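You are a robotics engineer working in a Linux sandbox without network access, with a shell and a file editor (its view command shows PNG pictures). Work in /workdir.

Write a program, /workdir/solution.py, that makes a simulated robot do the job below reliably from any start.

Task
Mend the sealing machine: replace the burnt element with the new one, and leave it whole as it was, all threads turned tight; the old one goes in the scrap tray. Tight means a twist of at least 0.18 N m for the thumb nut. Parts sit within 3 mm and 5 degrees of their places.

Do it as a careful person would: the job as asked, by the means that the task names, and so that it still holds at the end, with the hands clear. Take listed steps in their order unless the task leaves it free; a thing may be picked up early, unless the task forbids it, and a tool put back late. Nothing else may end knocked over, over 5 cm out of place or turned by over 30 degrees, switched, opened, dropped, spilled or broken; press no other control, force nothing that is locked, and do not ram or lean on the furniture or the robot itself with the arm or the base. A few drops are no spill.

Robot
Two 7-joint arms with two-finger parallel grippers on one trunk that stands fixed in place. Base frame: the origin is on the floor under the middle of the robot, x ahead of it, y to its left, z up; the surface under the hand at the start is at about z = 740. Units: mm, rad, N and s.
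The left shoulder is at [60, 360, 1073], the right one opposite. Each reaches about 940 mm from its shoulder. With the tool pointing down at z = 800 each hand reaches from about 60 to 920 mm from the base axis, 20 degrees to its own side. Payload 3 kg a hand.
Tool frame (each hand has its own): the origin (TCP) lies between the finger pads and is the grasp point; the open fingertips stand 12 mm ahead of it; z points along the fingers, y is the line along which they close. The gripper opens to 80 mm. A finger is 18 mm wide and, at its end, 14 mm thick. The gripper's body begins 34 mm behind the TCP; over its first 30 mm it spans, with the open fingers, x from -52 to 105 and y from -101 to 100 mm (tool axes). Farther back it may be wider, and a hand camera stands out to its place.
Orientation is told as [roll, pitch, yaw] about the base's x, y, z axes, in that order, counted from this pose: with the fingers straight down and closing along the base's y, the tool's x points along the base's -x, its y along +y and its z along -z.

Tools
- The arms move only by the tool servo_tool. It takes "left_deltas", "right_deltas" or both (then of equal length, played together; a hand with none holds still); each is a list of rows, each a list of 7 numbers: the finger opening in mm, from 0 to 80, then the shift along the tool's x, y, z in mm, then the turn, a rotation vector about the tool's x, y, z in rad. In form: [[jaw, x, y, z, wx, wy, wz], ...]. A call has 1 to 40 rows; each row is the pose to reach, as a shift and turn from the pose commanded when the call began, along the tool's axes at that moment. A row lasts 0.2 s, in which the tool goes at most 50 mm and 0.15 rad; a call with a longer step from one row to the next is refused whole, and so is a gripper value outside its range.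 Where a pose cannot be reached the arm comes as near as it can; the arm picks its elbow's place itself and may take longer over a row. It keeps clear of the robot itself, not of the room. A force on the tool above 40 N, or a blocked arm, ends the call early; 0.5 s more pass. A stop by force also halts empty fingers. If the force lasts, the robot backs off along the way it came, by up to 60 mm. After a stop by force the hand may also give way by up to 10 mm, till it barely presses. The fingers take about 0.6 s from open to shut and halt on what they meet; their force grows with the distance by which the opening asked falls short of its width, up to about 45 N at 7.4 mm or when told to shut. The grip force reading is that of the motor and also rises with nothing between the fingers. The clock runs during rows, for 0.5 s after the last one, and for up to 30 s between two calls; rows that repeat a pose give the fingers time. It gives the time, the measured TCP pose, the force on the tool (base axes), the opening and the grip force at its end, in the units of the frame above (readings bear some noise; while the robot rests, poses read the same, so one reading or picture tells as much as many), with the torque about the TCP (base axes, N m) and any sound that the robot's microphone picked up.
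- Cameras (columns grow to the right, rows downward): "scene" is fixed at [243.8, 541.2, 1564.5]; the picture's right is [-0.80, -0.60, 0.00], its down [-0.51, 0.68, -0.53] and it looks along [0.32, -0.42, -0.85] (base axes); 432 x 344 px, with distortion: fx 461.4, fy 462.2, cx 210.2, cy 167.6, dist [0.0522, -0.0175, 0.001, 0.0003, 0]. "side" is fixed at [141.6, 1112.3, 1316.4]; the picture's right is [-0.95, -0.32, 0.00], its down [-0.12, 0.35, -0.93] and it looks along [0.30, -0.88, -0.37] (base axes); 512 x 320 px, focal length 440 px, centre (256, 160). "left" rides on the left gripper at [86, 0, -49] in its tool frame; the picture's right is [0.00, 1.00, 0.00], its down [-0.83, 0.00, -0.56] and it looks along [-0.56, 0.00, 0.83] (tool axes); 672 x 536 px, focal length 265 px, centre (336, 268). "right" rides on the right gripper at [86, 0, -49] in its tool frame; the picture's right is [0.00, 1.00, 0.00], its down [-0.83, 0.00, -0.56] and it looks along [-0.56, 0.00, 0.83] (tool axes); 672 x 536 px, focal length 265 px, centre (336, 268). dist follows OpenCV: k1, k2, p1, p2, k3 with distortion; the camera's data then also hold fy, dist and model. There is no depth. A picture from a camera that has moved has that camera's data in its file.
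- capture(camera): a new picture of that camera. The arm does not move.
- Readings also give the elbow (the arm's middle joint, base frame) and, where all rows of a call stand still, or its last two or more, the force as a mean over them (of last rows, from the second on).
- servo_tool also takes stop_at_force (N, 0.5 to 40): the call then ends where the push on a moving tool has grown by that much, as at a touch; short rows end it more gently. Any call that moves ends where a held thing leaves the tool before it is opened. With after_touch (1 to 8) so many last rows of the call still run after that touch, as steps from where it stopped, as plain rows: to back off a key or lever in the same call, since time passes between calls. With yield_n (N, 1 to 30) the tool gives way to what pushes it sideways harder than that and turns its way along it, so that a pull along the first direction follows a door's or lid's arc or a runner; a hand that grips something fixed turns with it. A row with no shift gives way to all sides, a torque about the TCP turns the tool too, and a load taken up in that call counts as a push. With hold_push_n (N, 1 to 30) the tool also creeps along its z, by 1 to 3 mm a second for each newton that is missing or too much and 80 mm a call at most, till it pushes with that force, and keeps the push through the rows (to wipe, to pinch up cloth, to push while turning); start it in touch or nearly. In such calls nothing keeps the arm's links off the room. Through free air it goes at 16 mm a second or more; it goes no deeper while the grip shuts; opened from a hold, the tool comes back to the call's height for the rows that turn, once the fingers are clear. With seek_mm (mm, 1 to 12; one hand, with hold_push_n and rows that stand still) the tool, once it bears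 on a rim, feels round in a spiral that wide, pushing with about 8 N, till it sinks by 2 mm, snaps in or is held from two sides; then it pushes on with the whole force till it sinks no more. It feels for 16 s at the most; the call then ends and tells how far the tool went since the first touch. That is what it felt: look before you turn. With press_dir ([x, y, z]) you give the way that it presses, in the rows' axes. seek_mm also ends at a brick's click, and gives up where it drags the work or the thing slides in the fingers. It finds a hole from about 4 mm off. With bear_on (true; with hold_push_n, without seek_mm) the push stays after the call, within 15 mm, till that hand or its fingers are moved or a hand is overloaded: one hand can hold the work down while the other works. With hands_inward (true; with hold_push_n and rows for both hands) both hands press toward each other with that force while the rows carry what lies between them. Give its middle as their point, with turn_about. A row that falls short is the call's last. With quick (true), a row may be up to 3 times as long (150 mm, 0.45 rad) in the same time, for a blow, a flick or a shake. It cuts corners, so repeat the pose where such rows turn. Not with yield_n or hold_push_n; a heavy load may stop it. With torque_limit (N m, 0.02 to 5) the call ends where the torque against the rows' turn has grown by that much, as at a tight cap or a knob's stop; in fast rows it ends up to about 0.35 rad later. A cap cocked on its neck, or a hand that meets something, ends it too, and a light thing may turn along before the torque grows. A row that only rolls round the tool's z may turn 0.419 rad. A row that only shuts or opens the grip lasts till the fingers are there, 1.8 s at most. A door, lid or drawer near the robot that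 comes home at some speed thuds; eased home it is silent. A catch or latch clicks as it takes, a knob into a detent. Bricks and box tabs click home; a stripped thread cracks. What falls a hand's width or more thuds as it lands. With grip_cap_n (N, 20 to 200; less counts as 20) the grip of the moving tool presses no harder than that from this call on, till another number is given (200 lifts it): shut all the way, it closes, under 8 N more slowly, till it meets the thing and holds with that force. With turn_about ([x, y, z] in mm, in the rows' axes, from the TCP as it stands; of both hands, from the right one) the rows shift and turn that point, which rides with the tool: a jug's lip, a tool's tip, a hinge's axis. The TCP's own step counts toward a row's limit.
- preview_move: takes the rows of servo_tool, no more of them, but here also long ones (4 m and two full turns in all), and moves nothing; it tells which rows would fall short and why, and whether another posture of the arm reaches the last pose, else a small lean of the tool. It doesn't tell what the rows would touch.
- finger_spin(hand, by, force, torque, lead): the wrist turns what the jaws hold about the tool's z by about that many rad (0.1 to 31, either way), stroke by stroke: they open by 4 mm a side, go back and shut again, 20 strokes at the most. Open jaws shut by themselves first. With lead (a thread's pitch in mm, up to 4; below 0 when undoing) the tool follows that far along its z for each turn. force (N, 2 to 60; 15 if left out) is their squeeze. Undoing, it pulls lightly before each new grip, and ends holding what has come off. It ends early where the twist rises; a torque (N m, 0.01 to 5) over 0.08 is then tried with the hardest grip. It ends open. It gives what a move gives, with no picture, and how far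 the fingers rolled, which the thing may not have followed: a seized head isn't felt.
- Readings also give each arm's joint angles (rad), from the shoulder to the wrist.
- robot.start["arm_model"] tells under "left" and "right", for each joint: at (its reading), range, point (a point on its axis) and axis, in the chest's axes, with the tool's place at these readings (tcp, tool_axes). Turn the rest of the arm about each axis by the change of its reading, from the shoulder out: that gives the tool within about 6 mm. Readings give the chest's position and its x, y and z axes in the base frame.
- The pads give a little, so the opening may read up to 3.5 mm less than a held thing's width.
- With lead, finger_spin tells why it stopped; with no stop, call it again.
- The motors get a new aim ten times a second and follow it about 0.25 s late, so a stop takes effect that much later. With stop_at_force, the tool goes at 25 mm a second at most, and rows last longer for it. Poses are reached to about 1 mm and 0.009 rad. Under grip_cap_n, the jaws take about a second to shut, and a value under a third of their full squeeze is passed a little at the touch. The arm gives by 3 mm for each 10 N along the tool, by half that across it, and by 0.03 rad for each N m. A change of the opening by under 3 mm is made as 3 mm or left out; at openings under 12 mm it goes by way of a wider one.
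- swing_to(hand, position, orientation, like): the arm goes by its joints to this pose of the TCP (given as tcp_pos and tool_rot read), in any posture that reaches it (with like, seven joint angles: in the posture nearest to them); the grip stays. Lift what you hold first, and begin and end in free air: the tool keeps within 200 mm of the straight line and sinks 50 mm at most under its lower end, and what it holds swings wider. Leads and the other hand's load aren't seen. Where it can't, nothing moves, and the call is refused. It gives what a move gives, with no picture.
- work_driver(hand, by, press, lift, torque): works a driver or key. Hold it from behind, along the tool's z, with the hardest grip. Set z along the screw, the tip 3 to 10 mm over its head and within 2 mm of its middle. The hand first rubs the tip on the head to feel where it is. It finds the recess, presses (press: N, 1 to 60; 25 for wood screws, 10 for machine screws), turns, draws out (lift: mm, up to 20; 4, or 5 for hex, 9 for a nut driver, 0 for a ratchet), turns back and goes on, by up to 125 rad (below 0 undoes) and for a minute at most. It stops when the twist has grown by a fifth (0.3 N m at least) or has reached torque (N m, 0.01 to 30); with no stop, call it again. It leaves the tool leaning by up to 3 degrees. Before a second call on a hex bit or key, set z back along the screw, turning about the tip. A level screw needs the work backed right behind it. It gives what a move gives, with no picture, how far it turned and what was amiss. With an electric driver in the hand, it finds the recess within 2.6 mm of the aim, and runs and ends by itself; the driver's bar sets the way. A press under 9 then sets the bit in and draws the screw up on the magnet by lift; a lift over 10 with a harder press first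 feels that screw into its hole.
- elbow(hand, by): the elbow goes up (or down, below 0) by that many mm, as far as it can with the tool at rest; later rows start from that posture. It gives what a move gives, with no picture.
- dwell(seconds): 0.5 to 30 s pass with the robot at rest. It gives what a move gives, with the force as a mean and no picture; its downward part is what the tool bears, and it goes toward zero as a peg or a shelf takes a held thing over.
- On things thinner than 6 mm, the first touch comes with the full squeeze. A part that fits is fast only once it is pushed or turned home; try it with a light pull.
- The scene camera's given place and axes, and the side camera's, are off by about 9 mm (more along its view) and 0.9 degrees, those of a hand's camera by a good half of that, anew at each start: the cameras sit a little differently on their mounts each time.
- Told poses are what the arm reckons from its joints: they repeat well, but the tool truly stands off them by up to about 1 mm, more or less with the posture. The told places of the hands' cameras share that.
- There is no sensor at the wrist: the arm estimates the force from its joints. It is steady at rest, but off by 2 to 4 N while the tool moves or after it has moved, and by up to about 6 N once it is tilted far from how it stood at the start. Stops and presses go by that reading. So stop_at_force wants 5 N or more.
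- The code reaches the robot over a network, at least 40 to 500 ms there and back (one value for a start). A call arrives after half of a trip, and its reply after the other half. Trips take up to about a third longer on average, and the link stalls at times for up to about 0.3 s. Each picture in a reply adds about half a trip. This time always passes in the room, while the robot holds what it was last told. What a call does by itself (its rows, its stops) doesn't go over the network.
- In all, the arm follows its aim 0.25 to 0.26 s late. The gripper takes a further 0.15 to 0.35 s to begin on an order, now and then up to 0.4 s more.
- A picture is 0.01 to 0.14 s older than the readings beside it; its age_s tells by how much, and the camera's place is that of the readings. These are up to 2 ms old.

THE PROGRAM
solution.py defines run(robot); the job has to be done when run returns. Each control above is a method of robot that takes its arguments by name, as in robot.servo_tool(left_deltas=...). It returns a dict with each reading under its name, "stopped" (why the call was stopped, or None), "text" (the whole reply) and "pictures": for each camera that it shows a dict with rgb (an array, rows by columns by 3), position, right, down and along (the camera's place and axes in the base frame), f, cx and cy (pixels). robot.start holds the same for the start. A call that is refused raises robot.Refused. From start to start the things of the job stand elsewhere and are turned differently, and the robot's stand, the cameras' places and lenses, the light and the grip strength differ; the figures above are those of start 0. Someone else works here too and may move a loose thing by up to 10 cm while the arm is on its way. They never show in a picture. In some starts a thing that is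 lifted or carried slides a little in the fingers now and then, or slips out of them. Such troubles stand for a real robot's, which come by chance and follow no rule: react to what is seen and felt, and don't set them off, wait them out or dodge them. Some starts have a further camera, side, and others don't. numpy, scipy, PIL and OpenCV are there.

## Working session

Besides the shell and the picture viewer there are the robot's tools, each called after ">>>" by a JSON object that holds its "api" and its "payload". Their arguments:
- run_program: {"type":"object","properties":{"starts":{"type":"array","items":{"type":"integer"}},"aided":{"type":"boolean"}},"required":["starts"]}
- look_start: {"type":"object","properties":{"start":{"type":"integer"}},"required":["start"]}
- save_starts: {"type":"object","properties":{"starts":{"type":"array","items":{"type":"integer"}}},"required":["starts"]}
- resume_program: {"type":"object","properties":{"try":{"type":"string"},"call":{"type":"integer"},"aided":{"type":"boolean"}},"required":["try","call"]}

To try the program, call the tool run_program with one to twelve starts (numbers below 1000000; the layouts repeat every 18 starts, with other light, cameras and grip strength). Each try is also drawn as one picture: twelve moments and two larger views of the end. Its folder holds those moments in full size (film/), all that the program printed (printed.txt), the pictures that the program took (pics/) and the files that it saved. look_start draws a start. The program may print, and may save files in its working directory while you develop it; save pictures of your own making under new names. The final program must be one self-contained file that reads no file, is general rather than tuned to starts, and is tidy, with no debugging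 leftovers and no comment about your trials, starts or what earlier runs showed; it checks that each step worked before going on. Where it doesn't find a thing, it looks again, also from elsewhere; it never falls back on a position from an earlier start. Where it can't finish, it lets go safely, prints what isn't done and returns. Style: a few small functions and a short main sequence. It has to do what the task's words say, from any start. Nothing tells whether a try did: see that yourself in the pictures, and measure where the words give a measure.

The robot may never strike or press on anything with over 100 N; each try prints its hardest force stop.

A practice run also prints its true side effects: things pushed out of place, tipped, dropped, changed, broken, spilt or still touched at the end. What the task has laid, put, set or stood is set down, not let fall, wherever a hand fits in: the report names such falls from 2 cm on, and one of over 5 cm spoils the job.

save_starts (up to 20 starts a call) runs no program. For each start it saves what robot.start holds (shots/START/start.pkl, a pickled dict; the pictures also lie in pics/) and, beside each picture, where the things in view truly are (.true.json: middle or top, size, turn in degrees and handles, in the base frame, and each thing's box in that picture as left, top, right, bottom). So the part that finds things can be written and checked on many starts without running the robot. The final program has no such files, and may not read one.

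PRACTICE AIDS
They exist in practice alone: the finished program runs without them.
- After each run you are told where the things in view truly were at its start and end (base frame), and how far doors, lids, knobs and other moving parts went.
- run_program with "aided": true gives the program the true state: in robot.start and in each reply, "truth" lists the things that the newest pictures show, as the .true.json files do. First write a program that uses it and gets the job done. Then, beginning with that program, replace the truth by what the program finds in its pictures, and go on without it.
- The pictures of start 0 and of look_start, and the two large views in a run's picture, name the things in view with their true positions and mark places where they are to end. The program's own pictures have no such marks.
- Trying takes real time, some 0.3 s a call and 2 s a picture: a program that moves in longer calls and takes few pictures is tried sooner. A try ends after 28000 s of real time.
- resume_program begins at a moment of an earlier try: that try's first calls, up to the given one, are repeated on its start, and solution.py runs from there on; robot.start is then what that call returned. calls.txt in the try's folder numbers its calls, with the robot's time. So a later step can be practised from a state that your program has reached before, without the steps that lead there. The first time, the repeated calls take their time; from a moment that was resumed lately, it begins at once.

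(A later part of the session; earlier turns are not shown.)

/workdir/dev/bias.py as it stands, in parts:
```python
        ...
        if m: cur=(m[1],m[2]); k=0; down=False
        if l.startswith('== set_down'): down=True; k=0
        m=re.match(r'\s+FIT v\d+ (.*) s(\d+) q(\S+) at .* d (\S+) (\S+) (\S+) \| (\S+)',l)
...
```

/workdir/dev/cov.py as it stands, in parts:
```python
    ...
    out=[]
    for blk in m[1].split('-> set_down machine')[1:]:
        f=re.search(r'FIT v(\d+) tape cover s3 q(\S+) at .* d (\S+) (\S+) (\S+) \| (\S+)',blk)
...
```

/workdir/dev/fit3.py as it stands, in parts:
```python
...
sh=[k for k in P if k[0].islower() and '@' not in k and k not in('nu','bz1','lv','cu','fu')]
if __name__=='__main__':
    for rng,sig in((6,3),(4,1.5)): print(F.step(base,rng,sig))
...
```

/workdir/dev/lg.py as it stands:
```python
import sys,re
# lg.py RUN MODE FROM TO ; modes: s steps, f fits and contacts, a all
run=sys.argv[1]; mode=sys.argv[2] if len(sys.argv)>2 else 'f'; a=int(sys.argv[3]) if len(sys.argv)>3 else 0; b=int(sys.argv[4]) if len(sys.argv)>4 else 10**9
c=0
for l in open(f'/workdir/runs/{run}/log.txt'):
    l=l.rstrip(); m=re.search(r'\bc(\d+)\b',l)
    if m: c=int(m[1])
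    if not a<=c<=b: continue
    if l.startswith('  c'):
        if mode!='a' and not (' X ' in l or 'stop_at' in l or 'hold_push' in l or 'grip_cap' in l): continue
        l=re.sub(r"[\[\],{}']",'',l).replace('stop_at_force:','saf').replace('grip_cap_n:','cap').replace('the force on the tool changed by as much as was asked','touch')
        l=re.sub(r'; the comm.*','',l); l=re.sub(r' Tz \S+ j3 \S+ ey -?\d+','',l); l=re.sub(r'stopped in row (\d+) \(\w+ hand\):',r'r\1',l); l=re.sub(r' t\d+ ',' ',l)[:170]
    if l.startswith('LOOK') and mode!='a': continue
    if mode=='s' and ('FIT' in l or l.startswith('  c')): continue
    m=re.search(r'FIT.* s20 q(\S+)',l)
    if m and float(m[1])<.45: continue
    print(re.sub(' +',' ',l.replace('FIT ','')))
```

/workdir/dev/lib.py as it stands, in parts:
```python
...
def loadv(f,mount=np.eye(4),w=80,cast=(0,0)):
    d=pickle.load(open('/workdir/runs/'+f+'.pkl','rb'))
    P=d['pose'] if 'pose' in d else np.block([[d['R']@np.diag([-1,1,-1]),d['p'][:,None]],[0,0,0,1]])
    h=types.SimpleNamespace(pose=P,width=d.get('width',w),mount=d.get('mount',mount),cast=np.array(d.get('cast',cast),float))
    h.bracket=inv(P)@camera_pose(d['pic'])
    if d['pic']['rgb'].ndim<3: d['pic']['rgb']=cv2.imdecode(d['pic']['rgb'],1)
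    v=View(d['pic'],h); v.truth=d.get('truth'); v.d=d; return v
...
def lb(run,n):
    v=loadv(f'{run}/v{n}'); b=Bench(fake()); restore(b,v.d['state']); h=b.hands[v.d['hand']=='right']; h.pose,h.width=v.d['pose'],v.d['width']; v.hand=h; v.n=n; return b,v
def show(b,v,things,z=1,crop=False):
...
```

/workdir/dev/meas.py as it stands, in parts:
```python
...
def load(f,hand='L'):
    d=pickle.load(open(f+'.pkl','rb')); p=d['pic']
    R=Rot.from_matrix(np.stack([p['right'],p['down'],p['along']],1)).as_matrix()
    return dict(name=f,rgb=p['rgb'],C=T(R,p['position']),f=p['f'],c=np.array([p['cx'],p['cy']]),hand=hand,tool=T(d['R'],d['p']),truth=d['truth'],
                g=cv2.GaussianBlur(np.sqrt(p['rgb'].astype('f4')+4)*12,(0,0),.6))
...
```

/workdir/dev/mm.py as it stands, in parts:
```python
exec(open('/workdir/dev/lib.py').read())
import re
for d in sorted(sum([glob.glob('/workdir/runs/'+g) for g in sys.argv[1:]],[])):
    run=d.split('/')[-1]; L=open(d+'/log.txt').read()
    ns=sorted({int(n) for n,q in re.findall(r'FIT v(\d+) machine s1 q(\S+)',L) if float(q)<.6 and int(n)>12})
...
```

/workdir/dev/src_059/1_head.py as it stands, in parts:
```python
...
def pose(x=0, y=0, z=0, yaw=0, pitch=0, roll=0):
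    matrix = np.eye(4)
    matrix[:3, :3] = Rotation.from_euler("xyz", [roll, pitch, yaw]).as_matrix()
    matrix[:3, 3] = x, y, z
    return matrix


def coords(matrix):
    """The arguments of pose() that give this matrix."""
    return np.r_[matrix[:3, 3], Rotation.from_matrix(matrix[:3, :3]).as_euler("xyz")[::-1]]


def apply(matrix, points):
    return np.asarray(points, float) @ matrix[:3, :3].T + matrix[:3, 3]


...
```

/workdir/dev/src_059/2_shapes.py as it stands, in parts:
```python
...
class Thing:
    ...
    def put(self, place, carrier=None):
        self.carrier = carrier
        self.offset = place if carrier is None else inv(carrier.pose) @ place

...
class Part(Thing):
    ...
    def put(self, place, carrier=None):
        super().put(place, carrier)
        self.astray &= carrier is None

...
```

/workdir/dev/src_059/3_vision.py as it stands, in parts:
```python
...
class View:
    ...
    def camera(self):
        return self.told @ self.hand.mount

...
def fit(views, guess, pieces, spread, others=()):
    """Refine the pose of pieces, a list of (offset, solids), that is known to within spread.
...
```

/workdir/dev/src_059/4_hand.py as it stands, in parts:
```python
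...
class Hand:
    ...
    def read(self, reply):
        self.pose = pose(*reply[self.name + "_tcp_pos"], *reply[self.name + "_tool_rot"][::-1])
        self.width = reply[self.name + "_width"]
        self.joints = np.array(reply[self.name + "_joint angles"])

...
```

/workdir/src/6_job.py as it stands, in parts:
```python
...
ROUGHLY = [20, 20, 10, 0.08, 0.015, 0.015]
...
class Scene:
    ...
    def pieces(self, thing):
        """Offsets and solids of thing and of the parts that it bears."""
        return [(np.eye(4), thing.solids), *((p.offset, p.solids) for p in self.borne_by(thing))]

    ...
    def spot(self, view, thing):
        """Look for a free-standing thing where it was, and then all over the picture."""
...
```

```bash
cd /workdir; cat > dev/iy.py <<'E'
# in-hand sideways offsets of held parts, per hand
exec(open('/workdir/dev/lib.py').read())
import re,os
for d in sorted(sum([glob.glob('/workdir/runs/'+g) for g in sys.argv[1:]],[])):
    run=d.split('/')[-1]; L=open(d+'/log.txt').read().split('\n'); out={'left':[],'right':[]}
    insd=False; looks=0
    for i,l in enumerate(L):
        if l.startswith('== set_down'): insd=True; looks=0; name=' '.join(l.split()[2:4])
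        if l.startswith('   -> set_down'): insd=False
        if insd and l.startswith('LOOK'):
            looks+=1
            if looks==2:
                w=l.split(); hp=pose(*map(float,w[4:7]),*[float(x)/1e3 for x in w[8:11]]); f=L[i+1].split()
                if 'FIT' in f:
                    k=f.index('at'); p=pose(*map(float,f[k+1:k+4]),*[float(x)/1e3 for x in f[k+5:k+8]]); o=coords(inv(hp)@p)
                    out[w[3]].append('%s%+.1f'%(name.split()[1][0],o[1])+('(%+.1f)'%o[0] if 'nut' in name else ''))
    print(run[4:],'L',' '.join(out['left'][:7]),'| R',' '.join(out['right'][:5]))
E
python3 dev/iy.py '051*' '059*' '061*'; grep -n "LOOK" runs/061_start145/log.txt | head -12
```

```text
start118 L n+0.2(+0.3) f+0.3 c+0.3 e+0.2 c+0.4 f+0.9 n+0.0(+0.0) | R a-0.4 n-0.3(-0.0) e-0.2 n-0.3(-0.2) a-0.4
start119 L n+0.4(+0.1) f+0.7 c+0.6 e+0.6 c+0.7 f+0.5 n+0.4(+0.3) | R a-0.0 n+0.0(+0.6) e+0.1 n-0.1(-0.3) a-0.1
start120 L n+0.2(+0.4) f+0.0 c-0.0 e-0.0 c-0.0 f+0.1 n+0.0(+0.1) | R a+0.1 n-0.2(-0.2) e-0.1 n-0.1(+3.3) a-0.0
start121 L n+0.1(+0.0) f+0.0 c-0.1 e-0.0 c+0.1 f-0.0 n-0.0(-0.3) | R a+0.4 n+0.1(+0.5) e+0.0 n+0.1(+0.4) a+0.4
start122 L n+0.1(-0.3) f+0.3 c+0.1 e+0.3 c+0.2 f+0.2 n+0.2(-0.2) | R a-0.4 n-0.3(-0.5) e-0.3 n-0.3(-0.7) a-0.4
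start123 L n+0.5(+0.2) f+0.4 c+0.5 e+0.3 c+0.3 c+0.4 f+0.6 | R a-0.1 n-0.1(-0.3) e-0.1 n-0.1(+0.4) a-0.0
start124 L n+0.2(-0.1) f-0.1 c-0.0 e-0.1 c-0.1 f+0.0 f+0.1 | R a-0.0 n-0.0(-0.1) e-0.1 n-0.1(-0.3) n-0.1(+0.3)
start125 L n+0.3(-0.3) f+0.5 c+0.4 e+0.4 c+0.3 f+0.4 n+0.3(-0.1) | R a+0.0 n-0.0(+0.4) e+0.1 n-0.1(+0.1) a-0.0
start126 L n-0.0(-0.0) f+0.2 c+0.1 e+0.1 c+0.1 f-0.4 n+0.1(-0.6) | R a+0.1 n-0.2(+0.5) e-0.1 n+0.0(-0.2) a-0.0
start127 L n+0.4(-0.6) f+0.3 c+0.3 e+0.3 c+0.4 f+0.3 n+0.3(-0.3) | R a-0.6 n-0.2(-0.1) e+0.2 n-0.2(-0.6) a-0.5
start128 L n+0.6(+0.5) f+0.7 c+0.8 e+0.7 c+0.7 f+0.8 n+0.6(-0.6) | R a+0.3 n+0.2(+0.3) e+0.2 n+0.1(-0.2) a+0.3
start129 L n+0.4(+0.3) f+0.7 c+0.6 e+0.5 c+0.6 f+0.5 n+0.5(-0.3) | R a+0.3 n+0.2(+0.1) e-0.1 n+0.1(+0.3) a+0.4
start130 L n+0.5(-0.1) f+0.6 c+0.6 e+0.7 c+0.6 f+0.6 n+0.4(-0.0) | R a-0.1 n-0.3(-0.0) e-0.3 n-0.1(-0.5) a-0.4
start131 L n+0.7(+0.4) f+0.8 c+0.7 e+0.7 c+0.8 f+0.8 n+0.6(-0.0) | R a+0.0 n-0.1(+0.5) e-0.0 n-0.1(+0.1) a+0.0
start132 L n+0.3(+0.1) f+0.4 c+0.3 e+0.4 c+0.4 f+0.5 n+0.3(-0.2) | R a+0.2 n-0.0(-0.0) e+0.0 n+0.0(-0.1) a-0.5
start133 L n-0.1(+0.5) f+0.1 c-0.1 e-0.1 c-0.2 f-0.2 f-0.0 | R a+0.1 n+0.2(-0.1) e-0.1 n+0.2(-0.8) a+0.2
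start134 L n+0.2(+0.2) f+0.3 c+0.3 e+0.1 c+0.2 f+0.3 n+0.3(-1.0) | R a+0.3 n+0.0(-0.7) e+0.1 n-0.0(-0.0) a+0.2
start135 L n+0.1(+0.6) f+0.3 c+0.2 e+0.3 c+0.1 c+0.2 f+0.2 | R a-0.5 n-0.3(-1.0) e-0.1 n-0.3(+0.2) a-0.5
start136 L n+0.4(+0.1) f+0.3 c+0.3 e+0.3 c+0.4 f+0.4 n+0.4(-0.4) | R a+0.2 n+0.2(+0.1) e-0.0 n-0.0(+0.2) a+0.1
start137 L n+0.3(+1.5) f+0.5 c+0.3 e+0.4 c+0.5 f+0.5 f+0.4 | R a-0.3 n-0.2(+0.6) e-0.2 n-0.2(-0.4) a-0.4
start138 L n+0.2(-0.5) f+0.1 c+0.1 e+0.1 c+0.1 f+0.3 f-0.0 | R a-0.4 n-0.3(-0.9) e-0.5 n-0.3(+0.4) a-0.4
start139 L n+0.1(-0.5) f+0.0 c+0.1 e+0.3 c+0.1 f+0.1 n+0.1(-0.2) | R a-0.0 n-0.0(+0.3) e-0.1 n-0.1(+0.1) a+0.1
start140 L n+0.5(+0.0) f+0.8 c+0.6 e+0.6 c+0.6 f+0.6 n+0.5(-0.2) | R a+0.1 n-0.1(+0.6) e+0.0 n-0.1(+0.7) a+0.0
start141 L n+0.2(+0.2) f+0.0 c+0.2 e+0.2 c+0.3 f+0.2 n+0.3(-0.0) | R a+0.1 n+0.1(-0.8) e-0.1 n+0.1(-0.3) a-0.0
start142 L n+0.9(+0.1) f+1.0 c+0.9 e+0.8 c+0.8 f+1.0 f+0.9 | R a+0.0 n-0.0(-0.0) e+0.1 n+0.0(+0.2) a-0.1
start143 L n+0.6(-0.1) f+0.7 c+0.6 e+0.6 c+0.7 f+0.6 n+0.6(-0.3) | R a+0.0 n-0.2(-1.0) e-0.2 n-0.2(-0.2) a-0.1
start144 L n+0.4(-0.5) f+0.6 c+0.5 e+0.5 c+0.5 f+0.5 n+0.5(-0.0) | R a-0.1 n+0.2(+0.8) e+0.1 n-0.0(-1.2) a+0.0
start145 L n+1.9(+0.9) f+2.0 c+1.9 e+1.9 c+2.5 c+2.0 f+1.8 | R a-0.2 n-0.1(+0.1) e+0.1 n-0.1(-0.4) a+0.1
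start146 L n+0.3(+0.8) f+0.1 c+0.2 e+0.2 c+0.3 f+0.3 n+0.2(-0.7) | R a-0.1 n+0.2(+0.3) e+0.3 n+0.2(-0.1) a+0.1
start147 L n+0.1(-0.3) f+0.2 c+0.0 e+0.1 c+0.1 f+0.0 n-0.1(-0.1) | R a+0.2 n+0.1(+0.7) e+0.1 n+0.1(-0.2) a+0.1
start148 L n+0.2(+0.0) f+0.0 c-0.0 e-0.0 c-0.0 f+0.1 n+0.0(+0.1) | R a+0.3 n-0.0(+0.8) e+0.2 n+0.1(-0.2) a+0.3
start149 L n+0.6(-0.4) f+0.7 c+0.6 e+0.5 c+0.6 f+0.4 n+0.6(+0.0) | R a+0.4 n+0.0(+0.5) e+0.3 n+0.2(+0.1) a+0.4
start150 L n+0.6(-0.8) f+0.9 c+0.7 e+0.6 c+0.6 f+0.6 f+0.6 | R a-0.0 n-0.1(+0.3) e-0.4 n-0.4(-0.5) a-0.2
start151 L n+0.9(+1.6) f+1.1 c+1.2 e+1.2 c+1.2 f+1.1 n+1.0(-0.0) | R a+0.1 n+0.1(+0.0) e-0.1 n+0.2(-0.8) n+0.1(-0.5)
start152 L n+0.4(+1.6) f+1.0 c+0.8 e+0.9 c+0.9 f+0.7 n+0.2(+3.6) | R a+0.2 n+0.3(-0.2) e+0.3 n+0.2(-0.1) a+0.3
start153 L n+0.3(-0.2) f+0.3 c+0.3 e+0.2 c+0.3 f+0.3 n+0.3(-0.6) | R a-0.3 n-0.1(-1.0) e+0.0 n-0.1(-0.0) a-0.2
4:LOOK v1 c3 left 385.8 340.5 1110.5 | -2 0 -2
7:LOOK v2 c5 left 386.3 119.5 1110.0 | 3 2 -2
16:LOOK v3 c8 left 410.9 43.7 925.0 | 393 -5 0
21:LOOK v4 c11 left 463.4 -65.3 924.4 | 403 3 -5
34:LOOK v5 c14 left 463.2 -64.8 925.7 | -2742 9 -9
56:LOOK v6 c18 left 386.0 340.4 1109.7 | -3 -2 0
64:LOOK v7 c20 right 385.8 -340.1 1110.2 | 0 -2 0
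67:LOOK v8 c22 right 386.0 -119.8 1110.3 | -3 1 -2
79:LOOK v9 c24 right 517.7 -171.2 924.3 | 414 -2 5
91:LOOK v10 c26 right 469.9 -59.2 924.9 | 419 2 -7
104:LOOK v11 c29 right 469.1 -60.1 925.8 | -2730 -2 -7
125:LOOK v12 c32 right 386.0 -339.9 1110.1 | -2 0 0
```

```bash
cd /workdir; sed -n 1,62p runs/061_start145/log.txt | grep -v "^  c" | cut -c1-150; echo; python3 dev/lg.py 061_start151 f 0 70 | cut -c1-120 | tail -70
```

```text
== survey  c0 t0 cpu1
LOOK v1 c3 left 385.8 340.5 1110.5 | -2 0 -2
== calibrate left c3 t0 cpu1
LOOK v2 c5 left 386.3 119.5 1110.0 | 3 2 -2
   FIT v2 machine s20 q0.40 at 474.7 -103.7 797.7 | 1972 -1 -5  d -1.0 0.9 -0.3 | 22 -1 -5
   FIT v2 machine s20 q0.77 at 458.1 -67.5 802.1 | -1173 -5 -5  d 0.8 -3.3 4.1 | 19 -5 -5
   FIT v2 machine s20 q0.25 at 493.8 -147.0 794.9 | 1975 -1 -7  d 16.4 -0.6 -3.1 | -25 -1 -7
   FIT v2 machine s20 q0.30 at 473.9 -101.6 797.0 | -1167 1 2  d -26.3 1.0 -1.0 | -25 1 2
   FIT v2 machine s20 q0.35 at 480.8 -118.5 798.1 | 1971 2 -3  d 15.3 0.7 0.1 | 21 2 -3
   FIT v2 machine s20 q0.73 at 458.3 -67.6 801.4 | -1172 -4 -5  d -31.4 -3.1 3.4 | 19 -4 -5
LOOK v3 c8 left 410.9 43.7 925.0 | 393 -5 0
   FIT v3 machine s3 q0.44 at 462.6 -65.1 798.3 | -1169 0 -1  d -0.4 5.1 0.3 | 4 0 -1
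   FIT v3 machine s1 q0.74 at 462.5 -65.1 798.3 | -1168 0 -2  d -0.1 -0.1 0.0 | 1 -0 -1
LOOK v4 c11 left 463.4 -65.3 924.4 | 403 3 -5
   FIT v4 machine s3 q0.37 at 464.0 -62.4 798.6 | -1165 1 -2  d -1.9 2.4 0.6 | 3 1 -2
   FIT v4 machine s1 q0.49 at 463.1 -63.1 798.8 | -1173 1 -2  d 0.3 -1.1 0.2 | -8 0 0
   FIT v4 machine s1 q0.45 at 463.7 -64.3 798.1 | -1171 0 -1  d -0.3 1.4 0.1 | -3 0 -1
   FIT v4 machine s20 q0.18 at 494.7 -125.5 796.8 | 1969 12 -7  d 13.2 13.0 -1.2 | -31 12 -7
   FIT v4 machine s20 q0.66 at 463.3 -64.5 802.0 | -1170 -9 -7  d -42.1 -16.6 4.0 | -29 -9 -7
   FIT v4 machine s20 q0.16 at 514.1 -150.0 787.4 | 1985 -5 -17  d 14.1 8.3 -10.6 | -65 -5 -17
   FIT v4 machine s20 q0.25 at 497.1 -140.2 800.4 | -1148 -3 4  d 9.0 -19.2 2.4 | -57 -3 4
   FIT v4 machine s20 q0.18 at 474.6 -80.2 802.3 | 1939 -8 4  d 22.5 11.1 4.3 | -61 -8 4
   FIT v4 machine s20 q0.65 at 463.3 -64.4 802.0 | -1170 -10 -7  d -2.0 -15.2 4.0 | -29 -10 -7
   FIT v4 machine s20 q0.66 at 463.3 -64.5 802.0 | -1170 -9 -7  d 1.3 -0.3 3.2 | 2 -10 -4
LOOK v5 c14 left 463.2 -64.8 925.7 | -2742 9 -9
   FIT v5 machine s3 q0.39 at 463.0 -59.9 798.0 | -1158 0 -0  d -4.3 1.5 -0.0 | 12 0 -0
   FIT v5 machine s1 q0.46 at 462.9 -59.7 797.9 | -1156 0 0  d -0.2 -0.1 -0.0 | 2 -0 0
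   FIT v5 machine s1 q0.17 at 464.1 -64.4 798.1 | -1165 -0 -0  d 0.2 0.7 0.1 | 5 -0 -0
   FIT v5 machine s20 q0.14 at 502.3 -143.4 810.4 | 1929 5 6  d 13.8 -12.3 12.4 | 79 5 6
   FIT v5 machine s20 q0.22 at 483.4 -125.4 784.3 | -1199 1 -5  d 3.3 -1.3 -13.7 | 93 1 -5
   FIT v5 machine s20 q0.22 at 468.3 -69.1 803.0 | 2006 -1 -3  d 23.5 1.2 5.0 | 56 -1 -3
   FIT v5 machine s20 q0.67 at 464.4 -54.0 802.6 | -1167 3 7  d 0.6 0.3 4.6 | 25 3 7
   FIT v5 machine s20 q0.18 at 485.7 -119.2 793.1 | 1997 5 4  d 1.7 -0.0 -4.9 | 97 5 4
   FIT v5 machine s20 q0.55 at 463.3 -55.7 799.8 | -1161 -12 -4  d -29.4 -1.0 1.8 | 81 -12 -4
   FIT v5 machine s20 q0.68 at 464.6 -54.0 802.6 | -1167 4 11  d -4.5 3.9 4.6 | -11 4 11
   FIT v2 machine s20 q0.73 at 458.4 -67.5 801.7 | -1172 -5 -3  d 10.0 -11.1 3.7 | -5 -5 -3
   FIT v3 machine s20 q0.43 at 464.2 -64.0 799.0 | -1144 18 1  d 9.0 -4.3 1.0 | 23 18 1
   FIT v4 machine s20 q0.65 at 463.3 -64.4 802.0 | -1171 -10 -7  d 9.1 -5.3 4.0 | -3 -10 -7
   FIT v5 machine s20 q0.67 at 464.4 -53.9 802.5 | -1166 3 8  d -0.2 -0.2 4.5 | 1 3 8
   FIT v2 machine s2 q0.69 at 461.9 -63.0 798.7 | -1171 1 0  d 2.7 -3.4 0.7 | -8 1 0
   FIT v3 machine s2 q0.62 at 461.9 -60.1 798.3 | -1168 -3 -0  d 0.1 -2.3 0.3 | -5 -3 -0
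   FIT v4 machine s2 q0.63 at 463.9 -59.7 798.4 | -1170 -9 2  d 0.5 -0.3 0.4 | -7 -9 2
   FIT v5 machine s2 q0.66 at 464.0 -58.8 799.0 | -1167 4 0  d -0.3 0.1 1.0 | -4 4 0
LOOK v6 c18 left 386.0 340.4 1109.7 | -3 -2 0
   FIT v6 new element s20 q0.39 at 326.3 578.3 756.0 | 1570 -0 -2  d -6.7 0.6 -0.0 | 20 -0 -2
   FIT v6 new element s20 q0.65 at 507.1 233.0 756.1 | 3083 -0 0  d -9.2 0.7 0.1 | -17 -0 0
   FIT v6 new element s20 q0.45 at 326.3 542.1 755.9 | 1570 0 -2  d -12.9 0.4 -0.1 | 20 0 -2
   FIT v6 new element s20 q0.33 at 327.0 600.1 740.0 | 1571 0 -2  d 9.1 0.2 0.0 | 21 0 -2
   FIT v6 new element s20 q0.48 at 527.2 227.3 740.0 | 3088 0 1  d 0.8 0.8 -0.0 | -12 0 1
   FIT v6 new element s20 q0.31 at 324.5 547.2 740.0 | 1570 -0 -2  d -13.9 2.2 -0.0 | 20 -0 -2

 v10 machine s1 q0.16 at 557.2 29.2 797.9 | -1994 -0 0 d -0.0 -0.8 -0.1 | 0 -0 -0
 v10 machine s1 q0.15 at 563.0 29.3 798.0 | -2007 -0 0 d 0.0 0.1 0.0 | 1 -0 0
 v10 machine s20 q0.48 at 549.8 23.4 803.1 | -2000 -3 -7 d -24.1 -25.5 5.1 | -8 -3 -7
 v10 machine s20 q0.49 at 549.8 23.7 803.1 | -2000 -6 -8 d 7.9 -24.4 5.1 | -9 -6 -8
 v10 machine s20 q0.47 at 549.8 23.6 803.2 | -2002 -5 -8 d 8.1 -4.5 5.4 | -8 -5 -8
 v11 machine s3 q0.23 at 553.2 20.7 797.9 | -1994 -1 1 d 1.3 4.4 -0.1 | 7 -1 1
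 v11 machine s1 q0.13 at 551.2 21.6 797.8 | -1986 -1 1 d -0.0 -2.2 -0.1 | 7 -0 0
 v11 machine s1 q0.23 at 548.7 24.2 797.9 | -2001 0 0 d -0.1 -1.2 -0.1 | -1 0 0
 v11 machine s20 q0.54 at 550.7 30.7 806.1 | -2004 -9 -18 d 5.3 -15.9 8.1 | -113 -9 -18
 v11 machine s20 q0.54 at 550.7 30.7 806.2 | -2005 -9 -18 d -8.1 -4.2 8.4 | -18 -8 -19
 v12 machine s3 q0.18 at 554.9 30.0 798.2 | -1976 -0 -0 d -1.1 4.1 0.2 | 29 -0 -0
 v12 machine s1 q0.22 at 553.2 30.6 798.1 | -1982 -0 -0 d 0.1 -1.8 -0.1 | -6 0 -0
 v12 machine s1 q0.36 at 550.8 30.8 798.0 | -2003 0 1 d -0.1 0.0 0.0 | 2 0 1
 v12 machine s20 q0.57 at 550.3 31.3 805.6 | -2004 -11 -17 d 2.9 -18.3 7.6 | -63 -11 -17
 v12 machine s20 q0.56 at 550.3 31.4 805.6 | -2005 -11 -18 d 0.5 -3.0 7.5 | -23 -11 -17
 v13 machine s3 q0.09 at 554.2 29.1 797.9 | -2007 0 -0 d 0.3 4.5 -0.1 | -2 0 -0
 v13 machine s1 q0.07 at 554.1 29.2 797.9 | -2009 0 -0 d 0.0 -0.2 -0.0 | -2 0 -0
 v13 machine s1 q0.05 at 550.2 31.4 798.0 | -2008 -0 0 d -0.1 -0.1 -0.0 | -4 -0 0
 v13 machine s20 q0.58 at 574.6 28.5 806.3 | -2002 4 9 d -34.7 4.2 8.3 | 40 4 9
 v13 machine s20 q0.59 at 574.7 28.6 806.4 | -2002 3 10 d 5.5 4.5 8.4 | 40 3 10
 v13 machine s20 q0.59 at 574.7 28.5 806.4 | -2002 4 10 d -8.2 19.0 8.5 | 7 3 10
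 v10 machine s20 q0.49 at 549.9 23.8 803.2 | -2003 -6 -8 d 14.7 -20.5 5.2 | -1 -6 -8
 v11 machine s20 q0.46 at 554.3 29.4 803.6 | -1988 4 2 d 7.7 -18.9 5.6 | 14 4 2
 v12 machine s20 q0.56 at 550.3 31.4 805.6 | -2005 -11 -17 d 7.6 -23.3 7.6 | -3 -11 -17
 v13 machine s20 q0.58 at 574.5 28.6 806.3 | -2002 4 5 d -0.0 -0.2 8.3 | 0 4 5
 v10 machine s2 q0.38 at 561.1 25.9 799.4 | -2026 -0 -1 d 3.8 0.0 1.4 | -5 -0 -1
 v11 machine s2 q0.52 at 560.4 30.7 798.6 | -2024 -2 -5 d -0.2 -2.7 0.6 | -3 -2 -5
 v12 machine s2 q0.56 at 561.8 29.4 798.7 | -2024 -4 -2 d 0.4 -0.9 0.7 | -3 -4 -2
 v13 machine s2 q0.60 at 563.0 29.4 799.0 | -2024 1 -0 d -0.1 0.2 1.0 | -3 1 -0
 v14 new element s20 q0.74 at 542.0 324.6 756.0 | 3059 -0 -0 d 4.0 -0.2 0.0 | 9 -0 -0
 v14 new element s20 q0.79 at 542.3 324.5 755.9 | 3059 0 0 d 33.9 -0.4 -0.1 | 9 0 0
 v14 new element s20 q0.69 at 547.2 324.6 740.0 | 3066 -0 0 d -4.1 -0.9 0.0 | 16 -0 0
 v14 new element s20 q0.56 at 564.4 322.4 740.0 | 3060 1 0 d 8.7 -0.6 0.0 | 10 1 0
== calibrate right c37 t139 cpu79
 v16 machine s3 q0.58 at 567.7 26.0 798.0 | -2004 -0 0 d 1.2 6.2 0.0 | 3 -0 0
 v16 machine s1 q0.70 at 568.0 25.8 798.0 | -2005 -0 0 d 0.0 0.4 0.0 | -2 -0 -0
 v17 machine s3 q0.63 at 566.9 25.9 797.7 | -2001 -2 0 d 0.4 -1.0 -0.3 | 4 -2 0
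 v17 machine s1 q0.69 at 567.0 25.8 797.7 | -2002 -2 -1 d 0.0 0.1 0.0 | -1 -0 -1
 v18 machine s3 q0.69 at 567.3 25.7 798.0 | -2001 -2 0 d -0.0 0.3 -0.0 | 1 -2 0
 v18 machine s1 q0.77 at 567.4 25.7 798.0 | -2003 -3 -1 d 0.0 0.1 0.0 | -1 -1 -1
 v19 machine s3 q0.23 at 572.3 27.2 797.9 | -2014 0 -0 d -3.5 3.8 -0.1 | -11 0 -0
 v19 machine s1 q0.20 at 570.9 27.9 798.0 | -2016 0 -0 d -0.1 -1.5 0.1 | -2 0 -0
 v19 machine s1 q0.09 at 567.2 25.8 798.0 | -2005 -0 0 d -0.1 -0.2 -0.0 | -2 -0 0
 v19 machine s20 q0.66 at 560.0 32.2 798.0 | -2000 5 7 d 0.8 0.1 -0.0 | -8 5 7
 v19 machine s20 q0.66 at 560.0 32.1 798.0 | -2000 6 7 d 0.9 -11.7 0.0 | 16 5 7
 v16 machine s20 q0.63 at 568.4 25.7 796.3 | -2004 -4 1 d 2.4 10.3 -1.7 | -4 -4 1
 v17 machine s20 q0.65 at 567.0 25.9 797.3 | -2003 -6 -3 d 2.8 9.0 -0.7 | -4 -6 -3
 v18 machine s20 q0.70 at 567.5 26.3 798.0 | -2005 -9 -1 d 2.2 9.2 0.0 | -5 -9 -1
 v19 machine s20 q0.66 at 560.0 32.1 798.0 | -2000 5 7 d 0.0 0.0 0.0 | -0 5 7
 v16 machine s2 q0.64 at 564.2 28.4 798.0 | -2004 -0 0 d 0.4 0.7 -0.0 | -2 -0 0
 v17 machine s2 q0.65 at 563.4 29.0 798.1 | -2004 0 -0 d 0.2 -0.2 0.1 | -1 0 -0
 v18 machine s2 q0.71 at 563.9 29.3 798.0 | -2004 -2 1 d -0.3 0.1 -0.0 | -2 -2 1
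 v19 machine s2 q0.67 at 563.6 29.0 798.0 | -2000 -1 3 d 0.1 -0.1 -0.0 | 2 -1 3
 v20 scrap tray s20 q0.93 at 513.5 -224.4 739.5 | -21 2 -2 d 0.5 0.6 -0.5 | -21 2 -2
 v20 scrap tray s20 q0.93 at 513.4 -224.4 739.6 | -21 2 -2 d 30.4 0.6 -0.4 | -21 2 -2
 v20 scrap tray s20 q0.93 at 513.5 -224.4 739.4 | -21 2 -2 d -29.5 0.6 -0.6 | -21 2 -2
== park press arm c51 t178 cpu92
== take press arm c52 t178 cpu93
 v22 machine s3 q0.67 at 563.7 29.4 798.2 | -2004 1 0 d -0.3 -0.1 0.2 | -1 1 0
 v22 machine s1 q0.73 at 563.7 29.3 798.4 | -2005 1 1 d 0.0 0.0 0.2 | -0 0 0
 v22 machine s3 q0.68 at 563.7 29.4 798.2 | -2004 1 0 d -0.0 -0.0 0.2 | 0 1 0
 v22 machine s1 q0.72 at 563.7 29.3 798.4 | -2005 1 1 d 0.0 0.0 0.2 | -0 0 0
 v22 press arm s3 q0.66 at 563.6 29.4 811.0 | 1137 -1 -0 d 0.0 0.0 -0.0 | 0 -1 -0
 v23 press arm s0 q0.62 at 563.8 29.3 810.7 | 1138 -2 0 d -0.0 -0.2 -0.3 | 1 -2 0
 c59 r n15 saf 8 561.7 25.0 836.4 1.136 0.002 -0.002 w 52.0 F 0.1 -0.3 0.3
 v24 press arm s0 q0.85 at 563.4 29.5 810.2 | 1138 -4 -0 d -0.0 0.4 -0.5 | -1 -2 -0
 c65 r n2 cap 200 561.8 24.9 836.5 1.136 0.002 -0.003 w 32.0 F 0.2 -1.0 2.6
 c66 r n6 saf 18 561.5 24.7 837.8 1.136 0.004 -0.003 w 32.0 F 0.9 -0.5 -1.9
 -> take right 4.9 0.0 -26.3 | 0 0 -0
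== set_down press arm c68 t213 cpu96
```

```bash
cd /workdir; cat > dev/cal0.py <<'E'
# cache: calibration views with their spotted machine poses, and the in-hand point in camera coordinates
exec(open('/workdir/dev/lib.py').read())
import re,os
from multiprocessing import Pool
def one(a):
    run,hand=a; L=open(f'/workdir/runs/{run}/log.txt').read().split('\n')
    i=[k for k,l in enumerate(L) if l.startswith('== calibrate '+hand)][0]
    ns=[int(l.split()[1][1:]) for l in L[i:i+400] if l.startswith('LOOK')]
    zs=[float(l.split()[6]) for l in L[i:i+400] if l.startswith('LOOK')]
    k=[k for k in range(len(ns)-3) if zs[k]>1000 and max(zs[k+1:k+4])<950][0]; ns=ns[k:k+4]
    b,v=lb(run,ns[0]); h=v.hand; h.mount=np.eye(4); spots=[]
    for n in ns:
        v=loadv(f'{run}/v{n}'); v.hand=h; b.spot(v,b.machine); spots.append(b.machine.pose)
    ys=[]; insd=False
    for i,l in enumerate(L):
        if l.startswith('== set_down'): insd=True; looks=0
        if l.startswith('   -> set_down'): insd=False
        if insd and l.startswith('LOOK'):
            looks+=1; w=l.split(); f=L[i+1].split()
            if looks==2 and w[3]==hand and 'FIT' in f:
                hp=pose(*map(float,w[4:7]),*[float(x)/1e3 for x in w[8:11]]); k=f.index('at'); p=pose(*map(float,f[k+1:k+4])); ys.append((inv(hp)@p)[1,3]); last=int(w[1][1:])
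    b2,v2=lb(run,last); pt=inv(v2.hand.bracket@v2.hand.mount)@np.array([0,np.median(ys),-14,1])
    return dict(run=run,hand=hand,ns=ns,spots=spots,pt=pt,old=v2.hand.mount,y=np.median(ys))
jobs=[(d.split('/')[-1],h) for g in ('051*','059*','061*') for d in sorted(glob.glob('/workdir/runs/'+g)) for h in ('left','right')]
with Pool(2) as p: R=p.map(one,jobs,1)
pickle.dump(R,open('/workdir/dev/cal.pkl','wb')); print(len(R))
E
export OMP_NUM_THREADS=1 OPENBLAS_NUM_THREADS=1; time python3 dev/cal0.py
```

```text
72
real	7m26.870s
user	14m14.471s
sys	0m23.401s
```

```bash
cd /workdir; cat > dev/cal1.py <<'E'
exec(open('/workdir/dev/lib.py').read())
from multiprocessing import Pool
R=pickle.load(open('/workdir/dev/cal.pkl','rb'))
marks=[[117,0,0],[-117,0,0],[0,60,0],[0,-60,0]]
def one(r):
    b,v=lb(r['run'],r['ns'][0]); hand=v.hand; hand.mount=np.eye(4); machine=b.machine; views=[]
    for n in r['ns']:
        v=loadv(f"{r['run']}/v{n}"); v.hand=hand; views.append(v)
    machine.put(r['spots'][-1]); sights=[inv(v.camera)@s for v,s in zip(views,r['spots'])]
    def mismatch(values):
        mount, place = pose(*values[:6]), machine.pose @ pose(*values[6:8], 0, values[8])
        gaps = [weight * apply(view.told @ mount @ sight - place, marks).ravel() for view, sight, weight in zip(views, sights, (0.3, 1, 1, 1))]
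        return np.r_[np.concatenate(gaps), values[:6] / [20, 20, 20, 0.03, 0.03, 0.03]]
    out=[]; qs=None
    for k,spread in enumerate([[4,4,10,0.02,0.015,0.015],[3,3,3,0.01,0.008,0.008],[2,2,2,0.01,0.005,0.005],[2,2,2,0.01,0.005,0.005]]):
        F=[fit([view], s if k==0 else machine.pose, b.pieces(machine), spread) for view,s in zip(views,r['spots'])]
        sights=[inv(v.camera)@f[0] for v,f in zip(views,F)]
        res=least_squares(mismatch,np.zeros(9),x_scale='jac'); hand.mount=pose(*res.x[:6]); machine.put(machine.pose@pose(*res.x[6:8],0,res.x[8]))
        out.append(((hand.bracket@hand.mount@r['pt'])[1],np.abs(res.fun[:-6]).max(),min(f[1] for f in F),coords(hand.mount),sights,machine.pose))
    return out
if __name__=='__main__':
    with Pool(2) as p: O=p.map(one,R,1)
    pickle.dump(O,open('/workdir/dev/cal1.pkl','wb'))
    for r,o in zip(R,O): print(r['run'][9:],r['hand'][0],'%+.1f'%r['y'],' | '.join('%+.1f r%.1f q%.2f'%x[:3] for x in o))
    for h in ('left','right'):
        A=np.array([[r['y']]+[x[0] for x in o] for r,o in zip(R,O) if r['hand']==h]); print(h,A.mean(0),A.std(0),np.abs(A).max(0))
E
export OMP_NUM_THREADS=1 OPENBLAS_NUM_THREADS=1; time python3 dev/cal1.py
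```

```text
118 l +0.3 +0.0 r1.0 q0.54 | +0.3 r0.7 q0.55 | +0.4 r0.5 q0.54 | +0.4 r0.5 q0.54
118 r -0.3 -0.2 r0.8 q0.66 | -0.3 r0.3 q0.67 | -0.3 r0.3 q0.67 | -0.3 r0.4 q0.68
119 l +0.6 +0.5 r0.7 q0.63 | +0.5 r0.6 q0.63 | +0.6 r0.6 q0.61 | +0.6 r0.5 q0.61
119 r -0.0 +0.1 r0.6 q0.64 | +0.1 r0.5 q0.63 | -0.0 r0.4 q0.63 | -0.0 r0.4 q0.63
120 l +0.0 -0.0 r1.1 q0.55 | -0.1 r1.0 q0.54 | -0.1 r0.6 q0.54 | +0.0 r0.6 q0.53
120 r -0.1 -0.1 r0.8 q0.46 | -0.1 r0.6 q0.47 | -0.1 r0.4 q0.47 | -0.1 r0.5 q0.47
121 l -0.0 -2.1 r17.8 q0.43 | -2.1 r1.7 q0.23 | -2.5 r1.6 q0.28 | -2.6 r1.5 q0.27
121 r +0.1 +0.0 r0.6 q0.63 | +0.1 r0.4 q0.62 | +0.2 r0.3 q0.62 | +0.3 r0.3 q0.63
122 l +0.2 +0.4 r1.2 q0.61 | +0.3 r1.0 q0.59 | +0.2 r0.7 q0.60 | +0.3 r0.7 q0.60
122 r -0.3 -0.2 r0.6 q0.61 | -0.3 r0.5 q0.61 | -0.4 r0.4 q0.61 | -0.4 r0.4 q0.62
123 l +0.4 +0.4 r1.0 q0.48 | +0.3 r0.7 q0.51 | +0.4 r0.5 q0.48 | +0.5 r0.5 q0.48
123 r -0.1 -0.0 r1.1 q0.64 | +0.0 r0.4 q0.64 | +0.1 r0.3 q0.62 | +0.1 r0.3 q0.62
124 l +0.0 +0.0 r0.8 q0.60 | +0.1 r0.8 q0.64 | +0.2 r0.6 q0.62 | +0.2 r0.6 q0.63
124 r -0.1 -0.1 r0.4 q0.62 | -0.1 r0.4 q0.62 | -0.1 r0.4 q0.61 | -0.1 r0.3 q0.62
125 l +0.4 +0.3 r0.9 q0.65 | +0.3 r0.7 q0.64 | +0.4 r0.5 q0.63 | +0.4 r0.5 q0.63
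125 r -0.0 +0.2 r0.6 q0.61 | -0.0 r0.4 q0.59 | -0.1 r0.3 q0.60 | -0.1 r0.3 q0.61
126 l +0.1 +0.1 r0.7 q0.56 | +0.1 r0.6 q0.59 | +0.1 r0.5 q0.58 | +0.1 r0.5 q0.59
126 r -0.0 +0.1 r0.4 q0.61 | +0.0 r0.3 q0.60 | -0.0 r0.3 q0.60 | +0.0 r0.3 q0.61
127 l +0.3 +0.4 r0.7 q0.61 | +0.3 r0.6 q0.60 | +0.3 r0.5 q0.59 | +0.3 r0.4 q0.60
127 r -0.2 -0.1 r0.9 q0.65 | -0.2 r0.6 q0.65 | -0.2 r0.3 q0.65 | -0.2 r0.3 q0.65
128 l +0.7 +0.7 r0.8 q0.61 | +0.7 r0.7 q0.62 | +0.7 r0.6 q0.61 | +0.7 r0.6 q0.60
128 r +0.2 +0.3 r0.6 q0.67 | +0.2 r0.5 q0.68 | +0.2 r0.3 q0.67 | +0.2 r0.3 q0.68
129 l +0.5 +0.4 r1.2 q0.56 | +0.5 r1.0 q0.56 | +0.5 r0.7 q0.58 | +0.6 r0.6 q0.56
129 r +0.2 +0.0 r0.9 q0.59 | +0.1 r0.8 q0.59 | +0.2 r0.7 q0.58 | +0.3 r0.5 q0.60
130 l +0.6 +0.6 r1.3 q0.55 | +0.6 r1.0 q0.56 | +0.6 r0.7 q0.54 | +0.6 r0.6 q0.54
130 r -0.3 -0.3 r0.6 q0.62 | -0.2 r0.6 q0.59 | -0.1 r0.5 q0.63 | -0.1 r0.5 q0.60
131 l +0.7 +0.6 r0.7 q0.61 | +0.6 r0.5 q0.63 | +0.6 r0.3 q0.61 | +0.5 r0.3 q0.60
131 r -0.0 +0.0 r0.4 q0.66 | -0.0 r0.4 q0.67 | -0.0 r0.3 q0.67 | -0.0 r0.3 q0.66
132 l +0.4 +0.3 r1.0 q0.50 | +0.3 r0.8 q0.52 | +0.4 r0.6 q0.52 | +0.4 r0.6 q0.52
132 r +0.0 +0.1 r0.6 q0.65 | -0.0 r0.4 q0.63 | -0.0 r0.3 q0.64 | -0.0 r0.2 q0.63
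133 l -0.1 -0.1 r0.6 q0.59 | +0.1 r0.6 q0.59 | +0.1 r0.5 q0.61 | +0.2 r0.4 q0.61
133 r +0.2 +0.2 r0.5 q0.64 | +0.2 r0.5 q0.63 | +0.2 r0.4 q0.63 | +0.1 r0.4 q0.63
134 l +0.3 +0.1 r1.2 q0.53 | +0.3 r0.9 q0.52 | +0.4 r0.7 q0.52 | +0.4 r0.7 q0.51
134 r +0.1 -0.0 r0.6 q0.64 | +0.1 r0.3 q0.64 | +0.1 r0.3 q0.66 | +0.1 r0.2 q0.64
135 l +0.2 +0.2 r0.7 q0.64 | +0.1 r0.6 q0.64 | +0.2 r0.4 q0.62 | +0.2 r0.4 q0.63
135 r -0.3 -0.2 r0.5 q0.64 | -0.2 r0.5 q0.64 | -0.2 r0.4 q0.64 | -0.3 r0.4 q0.64
136 l +0.4 +0.3 r0.5 q0.66 | +0.3 r0.4 q0.65 | +0.3 r0.4 q0.66 | +0.4 r0.4 q0.66
136 r +0.1 +0.2 r0.5 q0.55 | +0.1 r0.4 q0.56 | +0.1 r0.3 q0.55 | +0.1 r0.3 q0.56
137 l +0.4 +0.4 r0.8 q0.60 | +0.3 r0.7 q0.61 | +0.4 r0.5 q0.61 | +0.4 r0.4 q0.61
137 r -0.2 -0.2 r0.4 q0.65 | -0.2 r0.4 q0.66 | -0.3 r0.3 q0.67 | -0.3 r0.3 q0.67
138 l +0.1 +0.1 r0.6 q0.72 | +0.1 r0.5 q0.71 | +0.1 r0.5 q0.71 | +0.1 r0.5 q0.71
138 r -0.4 -0.3 r0.8 q0.60 | -0.3 r0.5 q0.61 | -0.3 r0.4 q0.61 | -0.3 r0.4 q0.63
139 l +0.1 +0.2 r0.5 q0.69 | +0.2 r0.4 q0.70 | +0.2 r0.3 q0.71 | +0.2 r0.3 q0.70
139 r -0.0 +0.2 r0.3 q0.58 | +0.0 r0.2 q0.58 | -0.1 r0.2 q0.58 | -0.1 r0.2 q0.58
140 l +0.6 +0.6 r1.0 q0.63 | +0.6 r0.7 q0.63 | +0.7 r0.5 q0.63 | +0.7 r0.5 q0.63
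140 r +0.0 +0.1 r1.1 q0.53 | +0.0 r0.7 q0.55 | -0.1 r0.4 q0.56 | -0.1 r0.5 q0.55
141 l +0.2 +0.2 r0.7 q0.63 | +0.2 r0.6 q0.62 | +0.2 r0.6 q0.62 | +0.2 r0.6 q0.63
141 r +0.1 -0.0 r0.6 q0.59 | +0.1 r0.6 q0.60 | +0.1 r0.5 q0.61 | +0.1 r0.5 q0.60
142 l +0.9 +0.9 r0.9 q0.56 | +0.8 r0.8 q0.56 | +0.9 r0.6 q0.56 | +1.0 r0.6 q0.56
142 r +0.0 +0.0 r0.6 q0.59 | +0.0 r0.3 q0.64 | +0.0 r0.3 q0.65 | +0.0 r0.3 q0.65
143 l +0.6 +0.5 r0.9 q0.61 | +0.5 r0.8 q0.65 | +0.5 r0.6 q0.67 | +0.4 r0.6 q0.66
143 r -0.2 +0.1 r0.7 q0.65 | +0.2 r0.7 q0.66 | +0.2 r0.6 q0.64 | +0.2 r0.6 q0.65
144 l +0.5 +0.5 r0.4 q0.65 | +0.5 r0.5 q0.67 | +0.5 r0.4 q0.65 | +0.5 r0.4 q0.67
144 r +0.0 +0.0 r0.6 q0.64 | -0.0 r0.3 q0.62 | -0.0 r0.3 q0.62 | +0.0 r0.3 q0.62
145 l +1.9 +0.7 r0.8 q0.65 | +0.6 r0.7 q0.66 | +0.7 r0.6 q0.64 | +0.7 r0.6 q0.65
145 r -0.1 +0.1 r0.6 q0.70 | +0.0 r0.5 q0.69 | -0.1 r0.3 q0.68 | -0.1 r0.4 q0.68
146 l +0.2 +0.2 r1.0 q0.63 | +0.2 r0.8 q0.62 | +0.3 r0.6 q0.62 | +0.3 r0.6 q0.62
146 r +0.2 +0.3 r0.6 q0.60 | +0.2 r0.5 q0.61 | +0.2 r0.4 q0.62 | +0.2 r0.3 q0.61
147 l +0.1 -0.4 r1.8 q0.33 | -0.3 r0.5 q0.55 | -0.2 r0.4 q0.54 | -0.1 r0.4 q0.55
147 r +0.1 +0.2 r0.6 q0.55 | +0.1 r0.4 q0.57 | +0.1 r0.4 q0.55 | +0.1 r0.4 q0.57
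148 l +0.0 -0.0 r0.7 q0.52 | -0.0 r0.5 q0.52 | -0.0 r0.4 q0.55 | -0.0 r0.4 q0.54
148 r +0.2 +0.2 r2.3 q0.60 | +0.2 r0.5 q0.63 | +0.1 r0.4 q0.63 | +0.1 r0.4 q0.64
149 l +0.6 +0.5 r0.4 q0.68 | +0.6 r0.4 q0.69 | +0.6 r0.3 q0.68 | +0.6 r0.3 q0.68
149 r +0.3 +0.3 r0.9 q0.62 | +0.3 r0.5 q0.61 | +0.3 r0.4 q0.62 | +0.4 r0.4 q0.61
150 l +0.6 +0.6 r0.9 q0.66 | +0.6 r0.9 q0.65 | +0.7 r0.8 q0.63 | +0.7 r0.8 q0.64
150 r -0.2 -0.3 r0.6 q0.64 | -0.2 r0.4 q0.65 | -0.0 r0.4 q0.65 | -0.0 r0.4 q0.65
151 l +1.1 +0.5 r1.1 q0.50 | +0.4 r1.0 q0.49 | +0.4 r0.7 q0.49 | +0.4 r0.8 q0.48
151 r +0.1 +0.2 r0.4 q0.64 | +0.1 r0.4 q0.64 | +0.1 r0.4 q0.64 | +0.1 r0.4 q0.63
152 l +0.7 +0.7 r1.0 q0.54 | +0.6 r0.8 q0.56 | +0.7 r0.6 q0.55 | +0.7 r0.6 q0.56
152 r +0.3 +0.3 r0.4 q0.66 | +0.3 r0.3 q0.67 | +0.2 r0.3 q0.68 | +0.2 r0.3 q0.65
153 l +0.3 +0.1 r1.1 q0.66 | +0.2 r0.9 q0.65 | +0.3 r0.5 q0.65 | +0.4 r0.5 q0.65
153 r -0.2 -0.1 r1.1 q0.60 | -0.3 r0.6 q0.60 | -0.4 r0.4 q0.59 | -0.4 r0.4 q0.60
left [0.41 0.27 0.27 0.3  0.31] [0.38 0.48 0.47 0.53 0.55] [1.91 2.06 2.09 2.45 2.63]
right [-0.02  0.03  0.01 -0.01 -0.  ] [0.18 0.18 0.17 0.18 0.18] [0.37 0.33 0.35 0.36 0.38]
real	4m3.790s
user	7m55.006s
sys	0m5.662s
```

```bash
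cd /workdir; cat dev/ed.py; python3 - <<'E'
s=open('dev/cal1.py').read()
s=s.replace("[[4,4,10,0.02,0.015,0.015],[3,3,3,0.01,0.008,0.008],[2,2,2,0.01,0.005,0.005],[2,2,2,0.01,0.005,0.005]]","[ROUGHLY,ROUGHLY,[2,2,2,0.01,0.005,0.005]]")
s=s.replace("F=[fit([view], s if k==0 else machine.pose, b.pieces(machine), spread) for view,s in zip(views,r['spots'])]","F=[max((fit([view], g, b.pieces(machine), spread) for g in (view.camera@s,machine.pose)),key=itemgetter(1)) for view,s in zip(views,sights)]")
s=s.replace("cal1.pkl","cal2.pkl").replace("    for r,o in zip(R,O): print(","    for r,o in zip(R,O):\n      if max(x[1] for x in o)>1.25 or abs(o[-1][0]-r['y'])>.25 or o[-1][2]<.5: print(")
s+="    print(max(o[-1][1] for o in O),min(o[-1][2] for o in O))\n"
open('dev/cal2.py','w').write(s)
E
export OMP_NUM_THREADS=1 OPENBLAS_NUM_THREADS=1; time python3 dev/cal2.py
```

```text
def sub(f,a,b):
    f='/workdir/src/'+{'1':'1_head','2':'2_shapes','3':'3_vision','4':'4_hand','5':'5_table','6':'6_job'}[str(f)]+'.py'
    s=open(f).read(); assert s.count(a)==1,(f,a,s.count(a)); open(f,'w').write(s.replace(a,b))
120 l +0.0 +0.2 r1.4 q0.55 | +0.4 r1.4 q0.56 | +0.6 r0.7 q0.56
120 r -0.1 +0.2 r0.8 q0.48 | +0.1 r0.9 q0.47 | -0.2 r0.8 q0.47
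123 l +0.4 +0.4 r1.0 q0.48 | +0.3 r1.0 q0.49 | +0.3 r1.0 q0.49
130 l +0.6 +0.5 r1.3 q0.56 | +0.5 r1.4 q0.55 | +0.6 r0.7 q0.56
138 r -0.4 -0.5 r0.7 q0.61 | -0.3 r0.9 q0.60 | +0.0 r0.8 q0.61
143 l +0.6 +0.5 r0.9 q0.64 | +0.4 r0.9 q0.64 | +0.3 r0.8 q0.66
145 l +1.9 +0.6 r0.8 q0.66 | +0.5 r0.8 q0.66 | +0.5 r0.8 q0.65
145 r -0.1 -0.0 r0.5 q0.69 | +0.1 r0.7 q0.69 | +0.2 r0.8 q0.69
147 l +0.1 +0.5 r1.3 q0.40 | +0.2 r0.7 q0.58 | +0.2 r0.7 q0.58
148 r +0.2 +0.1 r1.3 q0.68 | +0.0 r0.8 q0.67 | +0.0 r0.8 q0.65
151 l +1.1 +0.5 r1.1 q0.49 | +0.4 r1.2 q0.50 | +0.4 r0.9 q0.51
153 r -0.2 -0.1 r1.2 q0.60 | -0.3 r1.4 q0.59 | -0.1 r1.4 q0.60
left [0.41 0.34 0.35 0.37] [0.38 0.24 0.2  0.22] [1.91 0.91 0.8  1.01]
right [-0.02  0.04  0.02  0.04] [0.18 0.2  0.16 0.15] [0.37 0.45 0.34 0.45]
1.4321395756703932 0.47421912265296684
real	6m27.674s
user	12m21.291s
sys	0m19.395s
```

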